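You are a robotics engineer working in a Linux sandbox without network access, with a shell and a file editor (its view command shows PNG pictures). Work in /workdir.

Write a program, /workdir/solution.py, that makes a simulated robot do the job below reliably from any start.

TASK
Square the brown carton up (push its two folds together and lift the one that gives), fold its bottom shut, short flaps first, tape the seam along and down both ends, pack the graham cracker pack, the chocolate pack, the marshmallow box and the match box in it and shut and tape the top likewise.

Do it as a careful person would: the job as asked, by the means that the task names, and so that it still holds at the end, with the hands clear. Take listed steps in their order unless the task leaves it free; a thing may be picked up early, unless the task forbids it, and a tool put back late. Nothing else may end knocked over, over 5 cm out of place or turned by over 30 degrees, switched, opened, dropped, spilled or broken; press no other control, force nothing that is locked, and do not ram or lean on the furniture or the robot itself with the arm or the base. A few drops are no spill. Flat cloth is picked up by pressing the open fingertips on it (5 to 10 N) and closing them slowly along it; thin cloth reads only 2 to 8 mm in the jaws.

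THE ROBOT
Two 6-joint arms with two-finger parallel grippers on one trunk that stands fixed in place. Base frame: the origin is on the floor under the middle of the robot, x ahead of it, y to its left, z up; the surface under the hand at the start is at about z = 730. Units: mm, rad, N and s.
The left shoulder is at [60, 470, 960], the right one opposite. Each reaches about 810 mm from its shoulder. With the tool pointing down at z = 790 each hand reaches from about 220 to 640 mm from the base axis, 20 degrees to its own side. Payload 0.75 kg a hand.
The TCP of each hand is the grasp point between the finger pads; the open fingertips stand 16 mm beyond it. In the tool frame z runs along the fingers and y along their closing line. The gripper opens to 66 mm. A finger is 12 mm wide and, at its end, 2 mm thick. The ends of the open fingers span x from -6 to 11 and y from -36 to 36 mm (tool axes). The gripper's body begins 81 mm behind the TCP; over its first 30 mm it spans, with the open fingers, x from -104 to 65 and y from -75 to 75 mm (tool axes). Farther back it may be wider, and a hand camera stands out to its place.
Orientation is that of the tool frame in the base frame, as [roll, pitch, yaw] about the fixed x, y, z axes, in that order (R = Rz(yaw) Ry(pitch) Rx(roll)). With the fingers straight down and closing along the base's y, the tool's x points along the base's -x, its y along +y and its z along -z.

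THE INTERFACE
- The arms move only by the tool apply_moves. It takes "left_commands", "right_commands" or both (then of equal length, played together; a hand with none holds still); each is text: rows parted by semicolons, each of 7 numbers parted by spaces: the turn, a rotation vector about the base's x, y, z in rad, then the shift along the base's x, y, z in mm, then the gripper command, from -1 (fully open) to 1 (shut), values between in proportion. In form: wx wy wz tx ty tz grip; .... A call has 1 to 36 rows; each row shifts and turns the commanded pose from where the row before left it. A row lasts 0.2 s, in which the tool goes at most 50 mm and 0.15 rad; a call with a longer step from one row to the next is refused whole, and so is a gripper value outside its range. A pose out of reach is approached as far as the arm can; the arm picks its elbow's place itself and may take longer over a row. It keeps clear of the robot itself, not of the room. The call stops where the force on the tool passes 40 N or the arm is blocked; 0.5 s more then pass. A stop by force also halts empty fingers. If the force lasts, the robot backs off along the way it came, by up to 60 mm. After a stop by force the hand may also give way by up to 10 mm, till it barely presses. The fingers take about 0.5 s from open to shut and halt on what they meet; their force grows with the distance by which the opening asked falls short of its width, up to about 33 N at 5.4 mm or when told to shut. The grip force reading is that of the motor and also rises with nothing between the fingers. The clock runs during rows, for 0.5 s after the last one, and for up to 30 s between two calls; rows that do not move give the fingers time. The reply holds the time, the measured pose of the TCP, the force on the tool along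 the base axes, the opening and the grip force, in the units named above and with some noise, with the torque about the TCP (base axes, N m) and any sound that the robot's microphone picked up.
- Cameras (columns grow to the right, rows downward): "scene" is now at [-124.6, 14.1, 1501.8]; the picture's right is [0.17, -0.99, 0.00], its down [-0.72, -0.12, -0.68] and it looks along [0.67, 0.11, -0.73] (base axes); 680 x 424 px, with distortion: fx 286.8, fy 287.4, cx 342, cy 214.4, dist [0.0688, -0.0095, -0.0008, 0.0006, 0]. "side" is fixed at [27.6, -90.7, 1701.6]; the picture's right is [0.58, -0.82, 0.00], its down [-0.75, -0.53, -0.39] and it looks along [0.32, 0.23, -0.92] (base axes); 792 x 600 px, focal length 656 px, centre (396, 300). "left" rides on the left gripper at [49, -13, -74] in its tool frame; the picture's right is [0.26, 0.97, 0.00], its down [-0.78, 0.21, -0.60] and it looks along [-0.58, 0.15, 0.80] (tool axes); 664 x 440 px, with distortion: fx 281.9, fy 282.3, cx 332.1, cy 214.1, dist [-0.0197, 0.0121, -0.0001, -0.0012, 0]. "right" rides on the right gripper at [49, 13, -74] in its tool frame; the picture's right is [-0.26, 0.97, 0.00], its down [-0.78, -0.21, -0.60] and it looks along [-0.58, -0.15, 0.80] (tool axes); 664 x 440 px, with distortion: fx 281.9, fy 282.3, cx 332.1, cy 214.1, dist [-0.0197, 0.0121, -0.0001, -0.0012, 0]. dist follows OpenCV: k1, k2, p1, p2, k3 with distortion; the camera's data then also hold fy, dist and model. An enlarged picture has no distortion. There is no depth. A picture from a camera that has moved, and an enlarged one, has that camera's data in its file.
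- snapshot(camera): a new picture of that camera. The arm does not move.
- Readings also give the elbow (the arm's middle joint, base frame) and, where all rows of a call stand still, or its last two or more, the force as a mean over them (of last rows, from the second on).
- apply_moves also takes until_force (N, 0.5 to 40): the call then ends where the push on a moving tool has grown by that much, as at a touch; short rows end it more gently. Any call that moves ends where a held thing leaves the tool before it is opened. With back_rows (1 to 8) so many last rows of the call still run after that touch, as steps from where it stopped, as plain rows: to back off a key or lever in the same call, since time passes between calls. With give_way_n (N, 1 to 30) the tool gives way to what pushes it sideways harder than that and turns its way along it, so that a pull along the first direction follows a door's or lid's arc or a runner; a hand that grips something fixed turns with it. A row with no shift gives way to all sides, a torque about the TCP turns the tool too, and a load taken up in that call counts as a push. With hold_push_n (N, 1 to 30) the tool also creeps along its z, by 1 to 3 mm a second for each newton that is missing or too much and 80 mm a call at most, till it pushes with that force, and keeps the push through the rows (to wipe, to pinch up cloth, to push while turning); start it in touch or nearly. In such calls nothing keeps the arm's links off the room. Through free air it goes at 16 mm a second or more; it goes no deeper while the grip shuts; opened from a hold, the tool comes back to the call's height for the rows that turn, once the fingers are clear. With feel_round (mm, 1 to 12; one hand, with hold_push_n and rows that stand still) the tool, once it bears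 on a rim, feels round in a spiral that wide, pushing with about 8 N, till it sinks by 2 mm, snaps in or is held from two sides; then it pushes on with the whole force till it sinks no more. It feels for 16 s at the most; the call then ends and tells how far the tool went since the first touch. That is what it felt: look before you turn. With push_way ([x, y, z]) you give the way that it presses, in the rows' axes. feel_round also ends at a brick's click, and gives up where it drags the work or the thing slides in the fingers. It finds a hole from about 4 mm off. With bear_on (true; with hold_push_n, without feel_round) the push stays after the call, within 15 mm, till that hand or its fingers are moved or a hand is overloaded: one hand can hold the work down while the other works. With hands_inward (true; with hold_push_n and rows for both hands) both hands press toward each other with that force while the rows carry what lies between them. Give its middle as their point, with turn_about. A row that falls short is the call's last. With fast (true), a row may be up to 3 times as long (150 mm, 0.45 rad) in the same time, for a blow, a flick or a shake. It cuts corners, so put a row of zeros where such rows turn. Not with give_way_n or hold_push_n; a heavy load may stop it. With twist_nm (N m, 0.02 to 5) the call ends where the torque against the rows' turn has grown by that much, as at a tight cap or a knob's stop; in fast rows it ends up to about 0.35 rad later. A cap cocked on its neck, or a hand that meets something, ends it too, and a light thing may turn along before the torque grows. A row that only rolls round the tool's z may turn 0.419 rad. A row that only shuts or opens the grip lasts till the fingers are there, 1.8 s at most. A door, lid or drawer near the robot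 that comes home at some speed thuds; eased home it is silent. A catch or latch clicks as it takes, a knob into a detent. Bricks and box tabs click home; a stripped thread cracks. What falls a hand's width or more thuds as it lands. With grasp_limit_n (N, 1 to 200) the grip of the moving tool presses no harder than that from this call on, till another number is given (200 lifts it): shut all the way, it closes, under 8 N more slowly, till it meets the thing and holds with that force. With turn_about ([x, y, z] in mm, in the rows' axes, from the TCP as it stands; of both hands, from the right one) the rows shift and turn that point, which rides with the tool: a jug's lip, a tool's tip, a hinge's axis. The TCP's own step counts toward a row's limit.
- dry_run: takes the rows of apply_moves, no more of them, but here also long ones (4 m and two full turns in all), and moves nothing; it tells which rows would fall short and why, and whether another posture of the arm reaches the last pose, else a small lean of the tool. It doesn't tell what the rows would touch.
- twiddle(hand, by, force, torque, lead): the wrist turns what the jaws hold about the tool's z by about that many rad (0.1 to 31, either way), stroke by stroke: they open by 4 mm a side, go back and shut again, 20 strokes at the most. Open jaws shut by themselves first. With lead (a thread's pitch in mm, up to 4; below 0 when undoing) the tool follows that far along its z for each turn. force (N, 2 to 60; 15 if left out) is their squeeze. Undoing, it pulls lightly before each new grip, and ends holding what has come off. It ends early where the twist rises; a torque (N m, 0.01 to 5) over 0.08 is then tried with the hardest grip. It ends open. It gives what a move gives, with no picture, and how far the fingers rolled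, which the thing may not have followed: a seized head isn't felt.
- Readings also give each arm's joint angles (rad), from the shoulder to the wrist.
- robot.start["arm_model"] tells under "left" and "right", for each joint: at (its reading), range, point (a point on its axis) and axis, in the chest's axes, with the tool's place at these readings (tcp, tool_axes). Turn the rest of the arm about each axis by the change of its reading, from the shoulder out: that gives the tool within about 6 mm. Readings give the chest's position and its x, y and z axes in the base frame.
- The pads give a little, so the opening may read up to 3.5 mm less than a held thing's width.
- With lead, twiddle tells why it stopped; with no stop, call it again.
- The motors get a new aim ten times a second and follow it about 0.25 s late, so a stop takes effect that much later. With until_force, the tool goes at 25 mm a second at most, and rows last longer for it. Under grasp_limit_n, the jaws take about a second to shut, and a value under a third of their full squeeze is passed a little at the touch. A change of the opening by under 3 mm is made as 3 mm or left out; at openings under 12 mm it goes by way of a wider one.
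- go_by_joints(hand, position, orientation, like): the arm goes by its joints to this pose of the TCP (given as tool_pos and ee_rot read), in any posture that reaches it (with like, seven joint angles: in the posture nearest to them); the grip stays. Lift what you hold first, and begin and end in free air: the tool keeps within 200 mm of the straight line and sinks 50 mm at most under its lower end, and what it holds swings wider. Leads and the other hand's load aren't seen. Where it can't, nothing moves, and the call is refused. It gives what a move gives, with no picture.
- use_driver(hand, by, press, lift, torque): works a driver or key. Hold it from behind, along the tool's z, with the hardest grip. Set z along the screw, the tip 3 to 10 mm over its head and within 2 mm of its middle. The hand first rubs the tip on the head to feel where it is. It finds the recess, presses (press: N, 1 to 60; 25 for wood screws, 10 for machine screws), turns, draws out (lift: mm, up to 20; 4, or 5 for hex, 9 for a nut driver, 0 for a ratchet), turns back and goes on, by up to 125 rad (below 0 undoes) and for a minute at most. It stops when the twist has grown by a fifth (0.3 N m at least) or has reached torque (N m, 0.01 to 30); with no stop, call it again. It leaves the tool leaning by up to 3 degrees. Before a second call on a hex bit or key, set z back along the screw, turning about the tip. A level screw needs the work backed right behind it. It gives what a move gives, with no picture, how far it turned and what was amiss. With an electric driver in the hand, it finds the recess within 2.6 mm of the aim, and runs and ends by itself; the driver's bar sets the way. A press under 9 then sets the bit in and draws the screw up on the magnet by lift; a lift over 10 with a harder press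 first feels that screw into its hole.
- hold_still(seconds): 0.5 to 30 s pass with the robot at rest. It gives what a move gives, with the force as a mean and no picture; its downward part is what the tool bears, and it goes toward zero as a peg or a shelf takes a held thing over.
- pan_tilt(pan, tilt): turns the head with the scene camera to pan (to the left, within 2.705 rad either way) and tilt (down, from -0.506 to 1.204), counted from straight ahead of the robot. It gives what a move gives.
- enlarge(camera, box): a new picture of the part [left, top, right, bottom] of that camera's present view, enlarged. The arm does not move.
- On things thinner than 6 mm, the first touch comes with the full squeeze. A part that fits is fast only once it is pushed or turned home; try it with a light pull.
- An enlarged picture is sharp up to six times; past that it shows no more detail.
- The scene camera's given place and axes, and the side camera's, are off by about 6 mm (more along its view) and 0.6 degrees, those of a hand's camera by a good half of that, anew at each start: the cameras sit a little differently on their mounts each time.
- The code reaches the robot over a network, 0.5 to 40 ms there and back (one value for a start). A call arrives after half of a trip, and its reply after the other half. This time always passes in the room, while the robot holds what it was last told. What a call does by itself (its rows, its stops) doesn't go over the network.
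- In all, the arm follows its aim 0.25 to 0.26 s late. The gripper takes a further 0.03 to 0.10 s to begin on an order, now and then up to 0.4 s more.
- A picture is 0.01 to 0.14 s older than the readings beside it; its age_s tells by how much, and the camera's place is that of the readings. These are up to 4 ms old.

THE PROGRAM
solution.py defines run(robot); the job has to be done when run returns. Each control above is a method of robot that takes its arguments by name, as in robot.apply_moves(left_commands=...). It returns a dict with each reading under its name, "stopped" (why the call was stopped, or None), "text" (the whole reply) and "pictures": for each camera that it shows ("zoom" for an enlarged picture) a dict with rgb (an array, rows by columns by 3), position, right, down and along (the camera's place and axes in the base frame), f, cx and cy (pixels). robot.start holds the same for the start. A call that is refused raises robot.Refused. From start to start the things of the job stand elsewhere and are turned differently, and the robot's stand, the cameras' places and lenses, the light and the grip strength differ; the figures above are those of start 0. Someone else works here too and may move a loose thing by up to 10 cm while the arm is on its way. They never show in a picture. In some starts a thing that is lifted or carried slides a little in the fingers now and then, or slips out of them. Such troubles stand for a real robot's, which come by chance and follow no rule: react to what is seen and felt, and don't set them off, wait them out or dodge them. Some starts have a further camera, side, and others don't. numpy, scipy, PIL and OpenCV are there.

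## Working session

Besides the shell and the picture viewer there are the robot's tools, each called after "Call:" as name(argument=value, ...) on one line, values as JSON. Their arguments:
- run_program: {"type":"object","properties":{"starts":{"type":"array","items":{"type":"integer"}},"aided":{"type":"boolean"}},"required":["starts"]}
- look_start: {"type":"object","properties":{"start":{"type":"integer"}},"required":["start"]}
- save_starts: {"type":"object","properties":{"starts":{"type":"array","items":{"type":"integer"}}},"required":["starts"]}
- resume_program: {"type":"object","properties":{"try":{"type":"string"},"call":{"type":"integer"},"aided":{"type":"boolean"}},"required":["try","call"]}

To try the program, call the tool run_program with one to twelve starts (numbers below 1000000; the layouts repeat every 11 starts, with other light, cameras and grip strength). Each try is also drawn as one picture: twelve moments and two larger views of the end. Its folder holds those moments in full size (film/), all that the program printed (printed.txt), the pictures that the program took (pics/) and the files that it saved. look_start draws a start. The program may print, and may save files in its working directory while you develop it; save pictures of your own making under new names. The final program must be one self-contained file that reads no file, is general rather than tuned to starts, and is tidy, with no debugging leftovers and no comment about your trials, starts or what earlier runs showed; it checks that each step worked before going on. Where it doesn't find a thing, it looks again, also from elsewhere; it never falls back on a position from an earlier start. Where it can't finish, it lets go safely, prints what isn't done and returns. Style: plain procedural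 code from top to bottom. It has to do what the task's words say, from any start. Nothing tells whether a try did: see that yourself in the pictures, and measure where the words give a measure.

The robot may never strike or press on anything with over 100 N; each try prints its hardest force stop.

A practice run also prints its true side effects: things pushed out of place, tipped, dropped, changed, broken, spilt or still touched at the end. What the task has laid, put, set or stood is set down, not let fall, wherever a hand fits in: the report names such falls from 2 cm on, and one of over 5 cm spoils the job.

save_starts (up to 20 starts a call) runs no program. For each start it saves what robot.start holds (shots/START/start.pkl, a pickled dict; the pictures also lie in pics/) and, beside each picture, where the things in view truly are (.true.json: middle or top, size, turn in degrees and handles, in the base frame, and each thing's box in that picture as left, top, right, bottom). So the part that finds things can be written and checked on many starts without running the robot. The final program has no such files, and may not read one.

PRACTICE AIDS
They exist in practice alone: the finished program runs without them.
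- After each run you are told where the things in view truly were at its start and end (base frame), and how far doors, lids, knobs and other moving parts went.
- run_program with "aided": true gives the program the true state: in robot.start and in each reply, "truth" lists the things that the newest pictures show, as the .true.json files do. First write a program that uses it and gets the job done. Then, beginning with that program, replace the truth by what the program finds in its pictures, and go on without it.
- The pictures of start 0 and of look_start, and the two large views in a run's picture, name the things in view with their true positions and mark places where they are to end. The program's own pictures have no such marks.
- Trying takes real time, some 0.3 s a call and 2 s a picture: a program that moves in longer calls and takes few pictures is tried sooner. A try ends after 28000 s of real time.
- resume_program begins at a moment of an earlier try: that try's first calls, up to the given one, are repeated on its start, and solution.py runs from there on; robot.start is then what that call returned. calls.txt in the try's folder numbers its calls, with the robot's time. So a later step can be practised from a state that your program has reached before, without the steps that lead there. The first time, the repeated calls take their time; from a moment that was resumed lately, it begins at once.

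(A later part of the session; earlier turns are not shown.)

View /workdir/pics/m.png

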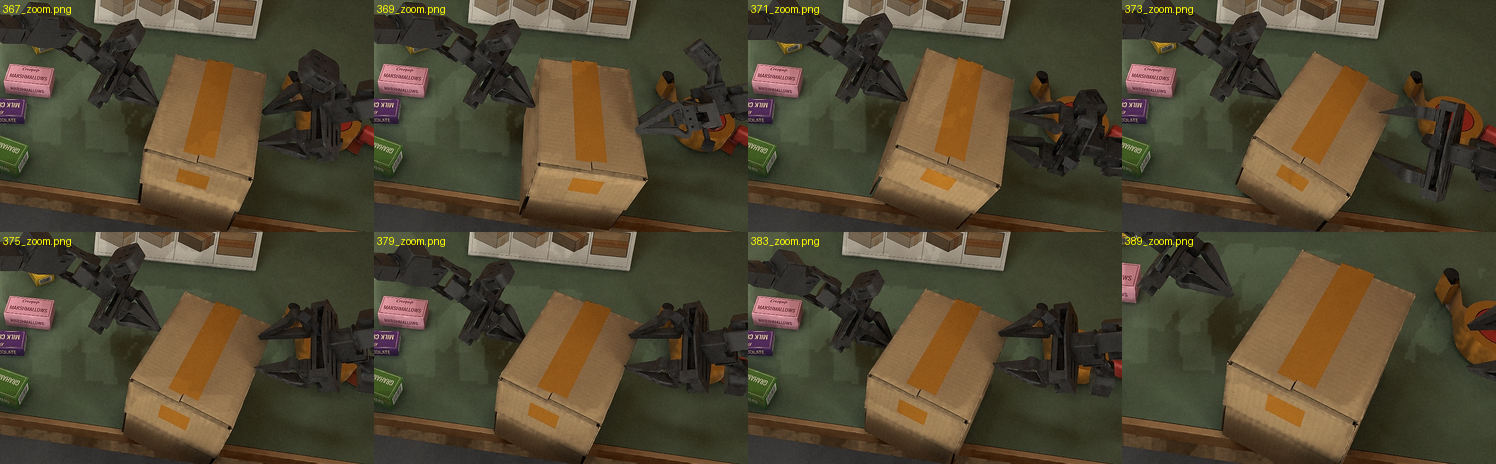

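```bash
cd /workdir; ls; wc -l dev/*.py | tail -80
```

```text
__pycache__
dev
pics
runs
shots
solution.py
start0
  243 dev/core.py
   78 dev/dbg.py
   17 dev/e1.py
    5 dev/e10.py
   17 dev/e11.py
    4 dev/e12.py
    6 dev/e13.py
   12 dev/e14.py
   10 dev/e15.py
   18 dev/e16.py
   18 dev/e17.py
    9 dev/e18.py
   17 dev/e19.py
    9 dev/e2.py
   25 dev/e20.py
   26 dev/e21.py
   12 dev/e22.py
   28 dev/e23.py
   14 dev/e24.py
   15 dev/e25.py
   22 dev/e26.py
   12 dev/e27.py
   10 dev/e28.py
   28 dev/e29.py
   31 dev/e3.py
   12 dev/e30.py
   15 dev/e31.py
   24 dev/e32.py
   11 dev/e33.py
    3 dev/e34.py
   34 dev/e4.py
   12 dev/e5.py
    7 dev/e6.py
   18 dev/e7.py
   10 dev/e8.py
    6 dev/e9.py
   26 dev/fit1.py
   29 dev/fit2.py
   14 dev/flip.py
   55 dev/fold.py
   29 dev/geo.py
   39 dev/gn.py
   33 dev/gn2.py
   90 dev/kin.py
   21 dev/lay.py
  119 dev/lib0.py
   28 dev/mock.py
   11 dev/mont.py
   16 dev/scan1.py
   42 dev/sq.py
   20 dev/tp.py
   61 dev/two.py
   25 dev/up.py
 1496 total
```

```bash
cd /workdir; cat dev/kin.py dev/core.py
```

```text
import numpy as np
from scipy.spatial.transform import Rotation

HANDS = ('left', 'right')
X, Y, Z = np.eye(3)
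SHOULDER = {'left': np.array([60., 470., 960.]), 'right': np.array([60., -470., 960.])}
JOINT_SIGN = {'left': np.array([-1, 1, 1, -1, 1, -1]), 'right': np.ones(6)}
JOINT_LOW = np.array([-3.03, -1.79, 0.06, -3.03, -1.81, -3.03])
JOINT_HIGH = np.array([3.03, 1.20, 3.08, 3.03, 2.17, 3.03])
UPPER_ARM, ELBOW_LEAN, FOREARM, WRIST = 305.85, 0.196, 300., 199.7
TIP = 16.
DECK_FRONT, DECK_TOP = 190., 836.
HAND_HULL = np.array([[0, 34, 16], [0, -34, 16], [0, 75, -90], [0, -75, -90], [-104, 0, -100], [65, 0, -85],
                      [0, 35, -200], [0, -35, -200], [35, 0, -200], [-35, 0, -200]], float)
HAND_POINTS = np.array([a + (b - a) * t for a in HAND_HULL for b in HAND_HULL for t in (0, 0.25, 0.5)])
TOOL_IN_WRIST = np.array([[0., 0., 1.], [0., 1., 0.], [-1., 0., 0.]])


def vec(*a):
    return np.array(a, float)


def unit(v):
    return np.asarray(v, float) / np.linalg.norm(v)


def about(axis, angle):
    """Rotation by an angle in rad about a unit axis."""
    x, y, z = axis
    k = np.array([[0, -z, y], [z, 0, -x], [-y, x, 0]])
    return np.eye(3) + np.sin(angle) * k + (1 - np.cos(angle)) * k @ k


def turn(axis, degrees):
    return about(axis, np.radians(degrees))


def rotvec(R):
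    return Rotation.from_matrix(R).as_rotvec()


def wrap(a):
    return (a + np.pi) % (2 * np.pi) - np.pi


def forward(hand, q):
    upper = about(Z, q[0]) @ about(Y, q[1] + ELBOW_LEAN)
    fore = about(Z, q[0]) @ about(Y, q[1] + q[2] - np.pi / 2)
    R = fore @ about(X, q[3]) @ about(Y, q[4]) @ about(X, q[5]) @ TOOL_IN_WRIST
    return SHOULDER[hand] + UPPER_ARM * upper[:, 2] + FOREARM * fore[:, 0] + WRIST * R[:, 2], R


def inverse(hand, p, R, like):
    """Joint angles for a pose, in the posture nearest to `like`; None where there are none."""
    w = p - WRIST * R[:, 2] - SHOULDER[hand]
    d = np.linalg.norm(w)
    hull = p + HAND_HULL @ R.T
    if not 120 < d < UPPER_ARM + FOREARM - 3 or np.any((hull[:, 0] < DECK_FRONT) & (hull[:, 2] < DECK_TOP)):
        return None
    heading = np.arctan2(w[1], w[0])
    lean = np.arctan2(np.hypot(w[0], w[1]), w[2])
    at_shoulder = np.arccos((UPPER_ARM ** 2 + d * d - FOREARM ** 2) / (2 * UPPER_ARM * d))
    at_elbow = np.arccos((UPPER_ARM ** 2 + FOREARM ** 2 - d * d) / (2 * UPPER_ARM * FOREARM))
    q1 = lean - at_shoulder - ELBOW_LEAN
    q2 = np.pi - at_elbow + ELBOW_LEAN
    M = (about(Z, heading) @ about(Y, q1 + q2 - np.pi / 2)).T @ R @ TOOL_IN_WRIST.T
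    q4 = np.arccos(np.clip(M[0, 0], -1, 1))
    q3, q5 = np.arctan2(M[1, 0], -M[2, 0]), np.arctan2(M[0, 1], M[0, 2])
    q = vec(heading, q1, q2, q3, q4, q5)
    if like is not None:
        wrists = [like[3:] + wrap(wrist - like[3:]) for wrist in (q[3:], vec(q3 + np.pi, -q4, q5 + np.pi))]
        q[3:] = min(wrists, key=lambda wrist: np.abs(wrist - like[3:]).sum())
    return q if np.all(q > JOINT_LOW) and np.all(q < JOINT_HIGH) else None


def follow(hand, tips, R, q):
    """The next posture on a path; where the wrist is nearly straight, the tool may lean a little off."""
    wanted = R
    for _ in range(4):
        reached = inverse(hand, tips - TIP * R[:, 2], R, q)
        if reached is None or abs(reached[3] - q[3]) < 0.3:
            break
        roll = q[3] + np.clip(reached[3] - q[3], -0.2, 0.2)
        fore = about(Z, reached[0]) @ about(Y, reached[1] + reached[2] - np.pi / 2) @ about(X, roll)
        bend = np.arctan2(-fore[:, 2] @ wanted[:, 2], fore[:, 0] @ wanted[:, 2])
        rest = (fore @ about(Y, bend)).T @ wanted @ TOOL_IN_WRIST.T
        R = fore @ about(Y, bend) @ about(X, np.arctan2(rest[2, 1], rest[1, 1])) @ TOOL_IN_WRIST
    if reached is None or np.abs(reached - q).max() > 0.5 or R[:, 2] @ wanted[:, 2] < 0.99:
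        return None
    return reached


# ---------------------------------------------------------------- moving the arms

TABLE = 730.
DOWN = np.diag([-1., 1., -1.])
state = {}


class Trouble(Exception):
    """A step cannot be done."""


def frame(z, y):
    """Tool orientation with the fingers along z, closing as nearly along y as can be."""
    z = unit(z)
    y = unit(y - z * (y @ z))
    return np.column_stack([np.cross(y, z), y, z])


def leaning(toward, degrees):
    """Finger direction: down, with the tips ahead in a level direction."""
    return -Z * np.cos(np.radians(degrees)) + toward * np.sin(np.radians(degrees))


def tip_pose(hand):
    """Where the fingertips' end is read to be, and the tool's orientation."""
    reading = state['reading']
    R = Rotation.from_euler('xyz', reading[hand + '_ee_rot']).as_matrix()
    return np.array(reading[hand + '_tool_pos']) + TIP * R[:, 2], R


def tip(hand):
    return tip_pose(hand)[0]


def force(hand):
    return np.array(state['reading'][hand + '_contact_force'])


def gap(hand):
    return state['reading'][hand + '_finger_gap']


def joints(hand):
    rough = np.array(state['reading'][hand + '_joint angles'])[[0, 1, 3, 4, 5, 6]] * JOINT_SIGN[hand]
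    p, R = tip_pose(hand)
    fine = inverse(hand, p - TIP * R[:, 2], R, rough)
    return rough if fine is None or np.abs(fine - rough).max() > 0.05 else fine


def aim(hand):
    """The fingertip pose that the hand was last sent to."""
    p, R = forward(hand, state[hand]['q'])
    return p + TIP * R[:, 2], R


def with_play(hand):
    """The joint command that brings a joint to its aim against friction and sag."""
    arm = state[hand]
    q = arm['q']
    p, R = forward(hand, q)
    elbow = UPPER_ARM * np.sin(q[1] + ELBOW_LEAN) / 100
    load = np.linalg.norm((p - 100 * R[:, 2] - SHOULDER[hand])[:2]) / 100
    up = vec(3.5, 11.5 - 4.9 * elbow - 0.4 * load, -1.5, 4, 10, 4) / 1000
    down = vec(-3, -9.5 - 6.5 * elbow - 4 * load, -19, -4, 0, -4) / 1000
    return np.clip(q + arm['trim'] + (up + down) / 2 + arm['way'] * (up - down) / 2, JOINT_LOW, JOINT_HIGH)


def next_rows(hands):
    """The rows that take the hands' commanded poses to their joint commands."""
    steps = {}
    for hand in hands:
        arm = state[hand]
        p, R = forward(hand, with_play(hand))
        steps[hand] = np.r_[rotvec(R @ arm['sent'][1].T), p - arm['sent'][0]]
        arm['sent'] = p, R
    count = 1 + int(max(max(np.linalg.norm(s[:3]) / 0.148, np.linalg.norm(s[3:]) / 49) for s in steps.values()))
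    return {hand: [' '.join('%.5f' % v for v in np.r_[s / count, np.clip(1 - state[hand]['gap'] / 33, -1, 1)])] * count
            for hand, s in steps.items()}


def take_over(hand):
    """Give the hand a known commanded pose, where it has come to rest."""
    p, R = tip_pose(hand)
    p = p - TIP * R[:, 2] + 3 * Z
    try:
        state['reading'] = state['robot'].go_by_joints(hand=hand, position=list(p),
                                                       orientation=list(state['reading'][hand + '_ee_rot']))
    except state['robot'].Refused:
        pass
    state[hand].update(q=joints(hand), way=np.zeros(6), trim=np.zeros(6), sent=(p, R))


def send(rows, **options):
    """Play rows for one or both hands; True unless the robot stopped them."""
    for first in range(0, len(next(iter(rows.values()))), 36):
        commands = {hand + '_commands': ';'.join(r[first:first + 36]) for hand, r in rows.items()}
        state['reading'] = state['robot'].apply_moves(**commands, **options)
        if state['reading']['stopped'] or 'out of reach' in state['reading']['text']:
            note(state['reading'])
            for hand in HANDS:
                take_over(hand)
            return False
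    return True


def plan(paths, step, start=None):
    """Joint angles, row by row, along straight lines through fingertip poses; None if out of reach."""
    q = {hand: state[hand]['q'] if start is None else start[hand] for hand in paths}
    planned = {hand: [] for hand in paths}
    for k in range(max(len(path) for path in paths.values())):
        legs, count = {}, 1
        for hand, path in paths.items():
            p, R = forward(hand, q[hand])
            p = p + TIP * R[:, 2]
            goal, attitude = path[min(k, len(path) - 1)]
            legs[hand] = p, R, goal - p, rotvec(attitude @ R.T)
            count = max(count, np.linalg.norm(goal - p) / step, np.linalg.norm(legs[hand][3]) * 330 / step)
        count = int(np.ceil(count - 1e-3))
        for hand, (p, R, shift, spin) in legs.items():
            for part in np.arange(1, count + 1) / count:
                attitude = Rotation.from_rotvec(spin * part).as_matrix() @ R
                reached = follow(hand, p + shift * part, attitude, q[hand])
                if reached is None:
                    return None
                q[hand] = reached
                planned[hand].append(reached)
    return planned


def play(planned, **options):
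    rows = {hand: [] for hand in planned}
    for postures in zip(*planned.values()):
        for hand, q in zip(planned, postures):
            arm = state[hand]
            change = q - arm['q']
            arm['way'] = np.clip(arm['way'] + change / 0.001, -1, 1)
            arm['trim'] = arm['trim'] * np.exp(-np.abs(change).max() / 0.5)
            arm['q'] = q
        for hand, more in next_rows(planned).items():
            rows[hand] += more
    return send(rows, **options)


def move(left=None, right=None, step=30., **options):
    """Move one or both hands through fingertip poses (position, orientation), in step with each other."""
    paths = {hand: path if isinstance(path, list) else [path]
             for hand, path in zip(HANDS, (left, right)) if path is not None}
    planned = plan(paths, step)
    if planned is None:
        raise Trouble('a pose is out of reach')
    return play(planned, **options)


def go(hand, path, step=30., **options):
    return move(**{hand: path}, step=step, **options)


def shift(hand, by, step=30.):
    p, R = aim(hand)
    return go(hand, (p + by, R), step)


def settle(*hands, within=1.0):
    """Trim the joint commands of free hands till the tips read where they were sent."""
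    for _ in range(5):
        astray = [hand for hand in hands if np.linalg.norm(tip(hand) - aim(hand)[0]) > within]
        for hand in astray:
            arm = state[hand]
            error = np.clip(arm['q'] - joints(hand), -0.03, 0.03)
            off = np.abs(error) > vec(1, 1, 1.3, 3, 2.5, 8) * within / 1000
            onward = error * arm['way'] > 0
            arm['trim'] = arm['trim'] + off * error * np.where(onward, 0.9, 0.4)
            arm['way'] = np.where(off, np.sign(error), arm['way'])
        if not astray or not send(next_rows(astray)):
            return


def jaws(left=None, right=None, **options):
    """Set the openings, in mm."""
    openings = {hand: opening for hand, opening in zip(HANDS, (left, right)) if opening is not None}
    for hand, opening in openings.items():
        state[hand]['gap'] = opening
    return send(next_rows(openings), **options)


def posture(hand, pose, like=None):
    """Joint angles for a fingertip pose, with the wrist bent its usual way; None if out of reach."""
    p, R = pose
    return inverse(hand, p - TIP * R[:, 2], R, like)


def blend(start, goal):
    """Postures, row by row, along a straight line in joint space."""
    count = 1 + int(np.abs((goal - start) * vec(15, 15, 12, 8, 8, 8)).max())
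    return list(np.linspace(start, goal, count + 1)[1:])


def swing(left=None, right=None, like=None):
    """Go through free air to fingertip poses, along straight lines in joint space."""
    goals = {hand: posture(hand, pose, like) for hand, pose in zip(HANDS, (left, right)) if pose is not None}
    if any(q is None for q in goals.values()):
        raise Trouble('a pose is out of reach')
    count = 1 + int(max(np.abs((q - state[hand]['q']) * vec(15, 15, 12, 8, 8, 8)).max() for hand, q in goals.items()))
    return play({hand: list(np.linspace(state[hand]['q'], q, count + 1)[1:]) for hand, q in goals.items()})


def begin(robot):
    state.update(robot=robot, reading=robot.start)
    for hand in HANDS:
        state[hand] = {'gap': 66. if gap(hand) > 63 else max(gap(hand) - 8, 0)}
        take_over(hand)


def clear(hand, postures):
    """Whether the hand stays off the carton, and well above the table, in all these postures."""
    for q in postures:
        p, R = forward(hand, q)
        hull = p + HAND_POINTS @ R.T
        if np.any(hull[:, 2] < TABLE + 68) or np.any((hull[:, 0] < DECK_FRONT) & (hull[:, 2] < DECK_TOP)):
            return False
        if 'bulk' in state:
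            middle, seam, size = state['bulk']
            local = (hull - middle) @ np.column_stack([seam, np.cross(Z, seam), Z])
            if np.any(np.all(np.abs(local) < size + 12, axis=1)):
                return False
    return True


def travel(hand, pose, like=None):
    """Go to a fingertip pose, over the carton and the things on the table."""
    start, goal = state[hand]['q'], posture(hand, pose, like)
    if goal is None:
        raise Trouble('a pose is out of reach')
    for first, last in sorted(((a, b) for a in range(0, 300, 40) for b in range(0, 300, 40)), key=sum):
        rise = plan({hand: [(aim(hand)[0] + first * Z, aim(hand)[1])]}, 30.)
        sink = plan({hand: [(pose[0] + last * Z, pose[1])]}, 30., {hand: goal})
        if rise and sink:
            across = blend(rise[hand][-1], sink[hand][-1])
            if clear(hand, across):
                return play({hand: (rise[hand] if first else []) + across + (sink[hand][-2::-1] + [goal] if last else [])})
    raise Trouble('the %s hand finds no free way' % hand)
```

```bash
cd /workdir; cat dev/dbg.py dev/mk.sh dev/last.sh dev/mock.py dev/flip.py dev/e34.py
```

```text
# ---- dev only
import builtins, pickle, time
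np.set_printoptions(precision=1, suppress=True, linewidth=200)
def log(*a):
    with open('log.txt','a') as f: builtins.print(*a,file=f)
def rep(h,tag=''):
    r=state['reading']; p,R=tip_pose(h); a,Ra=aim(h)
    log(f"{tag} {h[0]} tip{p} err{p-a} F{force(h)} gap{gap(h)}", r.get('stopped') or '')

def text():
    for l in state['reading'].get('text','').split('\n'):
        if l and not l.startswith(('t:','left','right','chest','head','stops so')): log('   TEXT',l[:200])
def qs(h): log('  q',h,np.round(joints(h),2).tolist())
def dsnap(c):
    r=state['robot'].snapshot(camera=c); state['last']=r; return r['pictures'][c]
def dproj(c,P):
    P=np.asarray(P,float)-c['position']; x=P@c['right']/(P@c['along']); y=P@c['down']/(P@c['along'])
    return np.stack([c['cx']+c['f']*x,c['cy']+c.get('fy',c['f'])*y],-1)
def truth(name):
    for t in state.get('last',state['robot'].start).get('truth',[]):
        if t['name']==name: return t
def brief(tag=''):
    o=[]
    for t in state['last'].get('truth',[]):
        n=t['name'].replace('brown carton','')
        if n=='': o.append(f"C{[int(v) for v in t['centre']]} yaw{t['yaw']:g} tilt{t['tilt']:g}")
        elif 'now' in t and (abs(t['now'])>2 or 'wall' in n) and 'back wall' not in n and 'right wall' not in n: o.append(f"{''.join(w[0] for w in n.split())}={t['now']:.0f}")
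        elif 'gun' in n and 'now' not in t: o.append(f"gun{[int(v) for v in t['centre']]} yaw{t['yaw']:g} tilt{t['tilt']:g}")
    log('   T',tag,' '.join(o))
def dlook(P=(400,-60,830),w=300,cam='scene',tag=''):
    if cam in HANDS or 'cam'+cam not in state: state['cam'+cam]=state['robot'].start['pictures'][cam] if cam in state['robot'].start.get('pictures',{}) and cam not in HANDS else dsnap(cam)
    c=state['cam'+cam]; u,v=dproj(c,P); H,W=c['rgb'].shape[:2]; h=w*H/W
    u=np.clip(u,w/2,W-w/2); v=np.clip(v,h/2,H-h/2)
    r=state['robot'].enlarge(camera=cam,box=[int(b) for b in (u-w/2,v-h/2,u+w/2,v+h/2)]); state['last']=r; brief(tag); return r['pictures']['zoom']
def near(h,p,z,y):
    best=None
    for s in (1,-1):
        R=frame(z,s*np.asarray(y)); q=posture(h,(p,R))
        if q is None: continue
        c=abs(q[5])
        if best is None or c<best[0]: best=(c,R)
    return best[1]

CAM_AT={'left':vec(49,-13,-74),'right':vec(49,13,-74)}
CAM_ALONG={'left':unit(vec(-.58,.15,.80)),'right':unit(vec(-.58,-.15,.80))}
def peek(h,P,way,dist=220,w=300,tag='',step=30):
    """hand camera looks at P along way; picks the roll nearest in joint space"""
    way=unit(way); best=None; a=CAM_ALONG[h]; A=frame(a,Y)
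    for roll in range(0,360,15):
        R=frame(way,Z if abs(way[2])<.9 else X)@turn(Z,roll)@A.T; p=P-dist*way-R@CAM_AT[h]
        if min((p+R@vec(x,y,z))[2] for x in(-104,65) for y in (-75,75) for z in(-81,-140))<790: continue
        q=inverse(h,p,R,None)
        if q is None: continue
        c=np.abs(q-state[h]['q']).sum()
        if best is None or c<best[0]: best=(c,q)
    if best is None: return log('peek out of reach',tag)
    p,R=forward(h,best[1]); swing(**{h:(p+TIP*R[:,2],R)}); return dlook(P,w,h,tag)

def MOCK(): return type(state['robot']).__name__=='Rb'
_send=send
def send(rows,**o):
    ok=_send(rows,**o); text()
    for h in rows:
        if np.linalg.norm(tip(h)-aim(h)[0])>25: log('   ASTRAY',h,tip(h),tip(h)-aim(h)[0])
    return ok

def note(r): log('   STOP',r['stopped'],[l[:160] for l in r['text'].split('\n') if 'reach' in l])
def peek2(h,P,way,dist=220,w=300,tag=''):
    state[h]['gap']=66; return peek(h,P,way,dist,w,tag)
def lag(h,tag=''):
    p,R=tip_pose(h); p=p-TIP*R[:,2]; sp,sR=state[h]['sent']
    log(tag,'q',np.round(joints(h),2).tolist(),'cmd-meas mrad',np.round(1000*(with_play(h)-joints(h))).astype(int).tolist(),'aim-meas',np.round(1000*(state[h]['q']-joints(h))).astype(int).tolist(),'mm',np.round(sp-p),'F',np.round(force(h)))
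def find_true(name):
    for cam in ('scene','right','left'):
        dsnap(cam)
        if truth(name): return truth(name)
#!/bin/bash
cd /workdir; cat dev/kin.py dev/core.py dev/dbg.py "$@" > solution.py; python3 -m py_compile solution.py
#!/bin/bash
# usage: last.sh cols scale pattern ; env W N M R A(=first picture number)
cd /workdir; R=${R:-$(ls -d runs/* | sort | tail -1)}; echo $R
cat $R/log.txt 2>/dev/null | cut -c1-${W:-170} | tail -${N:-200}
F=$(ls $R/pics/*.png 2>/dev/null | grep -v /000_ | awk -F/ -v a=${A:-0} '{split($NF,x,"_"); if (x[1]+0>=a) print}' | grep -E "${3:-zoom}" | tail -${M:-24}); [ -n "$F" ] && python3 dev/mont.py pics/m.png ${1:-3} ${2:-0.7} $F; true
import sys,pickle,json,glob,os,numpy as np,traceback
st=int(sys.argv[1]) if len(sys.argv)>1 else 10
os.makedirs('/tmp/mock',exist_ok=True); os.chdir('/tmp/mock')
if os.path.exists('log.txt'): os.remove('log.txt')
G={}; exec(compile(open('/workdir/solution.py').read(),'solution.py','exec'),G)
start=pickle.load(open(f'/workdir/shots/{st}/start.pkl','rb'))
T={}
for f in glob.glob(f'/workdir/shots/{st}/pics/*.true.json'):
    for t in json.load(open(f))['things']: T[t['name']]=t
if 'red tape gun' not in T: T['red tape gun']=dict(name='red tape gun',centre=[474,-416,759],yaw=10,tilt=0)
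start['truth']=list(T.values())
class Rb:
    class Refused(Exception): pass
    def __init__(s): s.start=start; s.r=dict(start); s.r['stopped']=None; s.r['text']=''; s.n=0
    def apply_moves(s,**k):
        s.n+=1
        for h in('left','right'):
            if h+'_commands' in k:
                A=np.array([[float(x) for x in r.split()] for r in k[h+'_commands'].split(';')])
                if np.linalg.norm(A[:,3:6],axis=1).max()>50 or np.linalg.norm(A[:,:3],axis=1).max()>.15: print('ROW TOO LONG',np.linalg.norm(A[:,3:6],axis=1).max(),np.linalg.norm(A[:,:3],axis=1).max(),traceback.extract_stack()[2:5])
                q=G['state'][h]['q']; p,R=G['forward'](h,q); p=p.copy(); p[2]=max(p[2],731-16*R[2,2])
                s.r[h+'_tool_pos']=list(p); s.r[h+'_ee_rot']=list(G['Rotation'].from_matrix(R).as_euler('xyz'))
                s.r[h+'_joint angles']=list(np.insert(q*G['JOINT_SIGN'][h],2,0)); s.r[h+'_finger_gap']=G['state'][h]['gap']
        s.r['t']=round(s.r['t']+.5+.2*len(A),1); return dict(s.r)
    def enlarge(s,camera,box): r=dict(s.r); r['pictures']={'zoom':start['pictures'][camera]}; return r
    def __getattr__(s,n): return lambda **k: dict(s.r)
rb=Rb(); G['run'](rb); print('mock ok',rb.n,'calls',rb.r['t'],'s')
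if len(sys.argv)>2: print(open('log.txt').read())
def clamp(centre,s,roll,half):
    """The right hand's open fingertips and the left hand's shut ones on the long walls of the carton."""
    w=np.cross(Z,s); K=turn(w,roll); a=np.radians(40*np.cos(np.radians(roll)))
    return {'left':(centre+(half+2)*w,push_frame(-w,65)),
            'right':(centre-(half+5.5*abs(np.sin(a)))*w,frame(w*np.cos(a)-K@Z*np.sin(a),-K@s))}
def flip_box(B,s):
    C=lambda z,roll,half: clamp(B+z*Z,s,roll,half)
    state['left']['gap']=0; state['right']['gap']=66
    for h,(p,R) in C(104,0,125).items(): travel(h,(p+40*Z,R))
    move(**C(104,0,95),step=15); settle(*HANDS); move(**C(104,0,74),step=4); rep('left'); rep('right')
    move(**C(185,0,74),step=10); dlook((380,-100,880),260,tag='lifted')
    for r in (45,90,135,180): move(**many([C(185,r-k,74) for k in (30,15,0)]),step=20); rep('left',r); rep('right'); dlook((380,-100,880),260,tag=str(r))
    move(**C(100,180,74),step=10); dlook((380,-100,880),260,tag='low'); move(**C(80,180,74),step=4); rep('left'); rep('right'); dlook((380,-100,880),260,tag='down')
    move(**C(82,180,105),step=8); move(**C(200,180,150),step=20); dlook((380,-100,830),200,tag='free')
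def run(robot):
    begin(robot); B=vec(361,-120.5,730); s=turn(Z,-12)@X; state['bulk']=(B,s,vec(120,86,190))
    flip_box(B,s)
```

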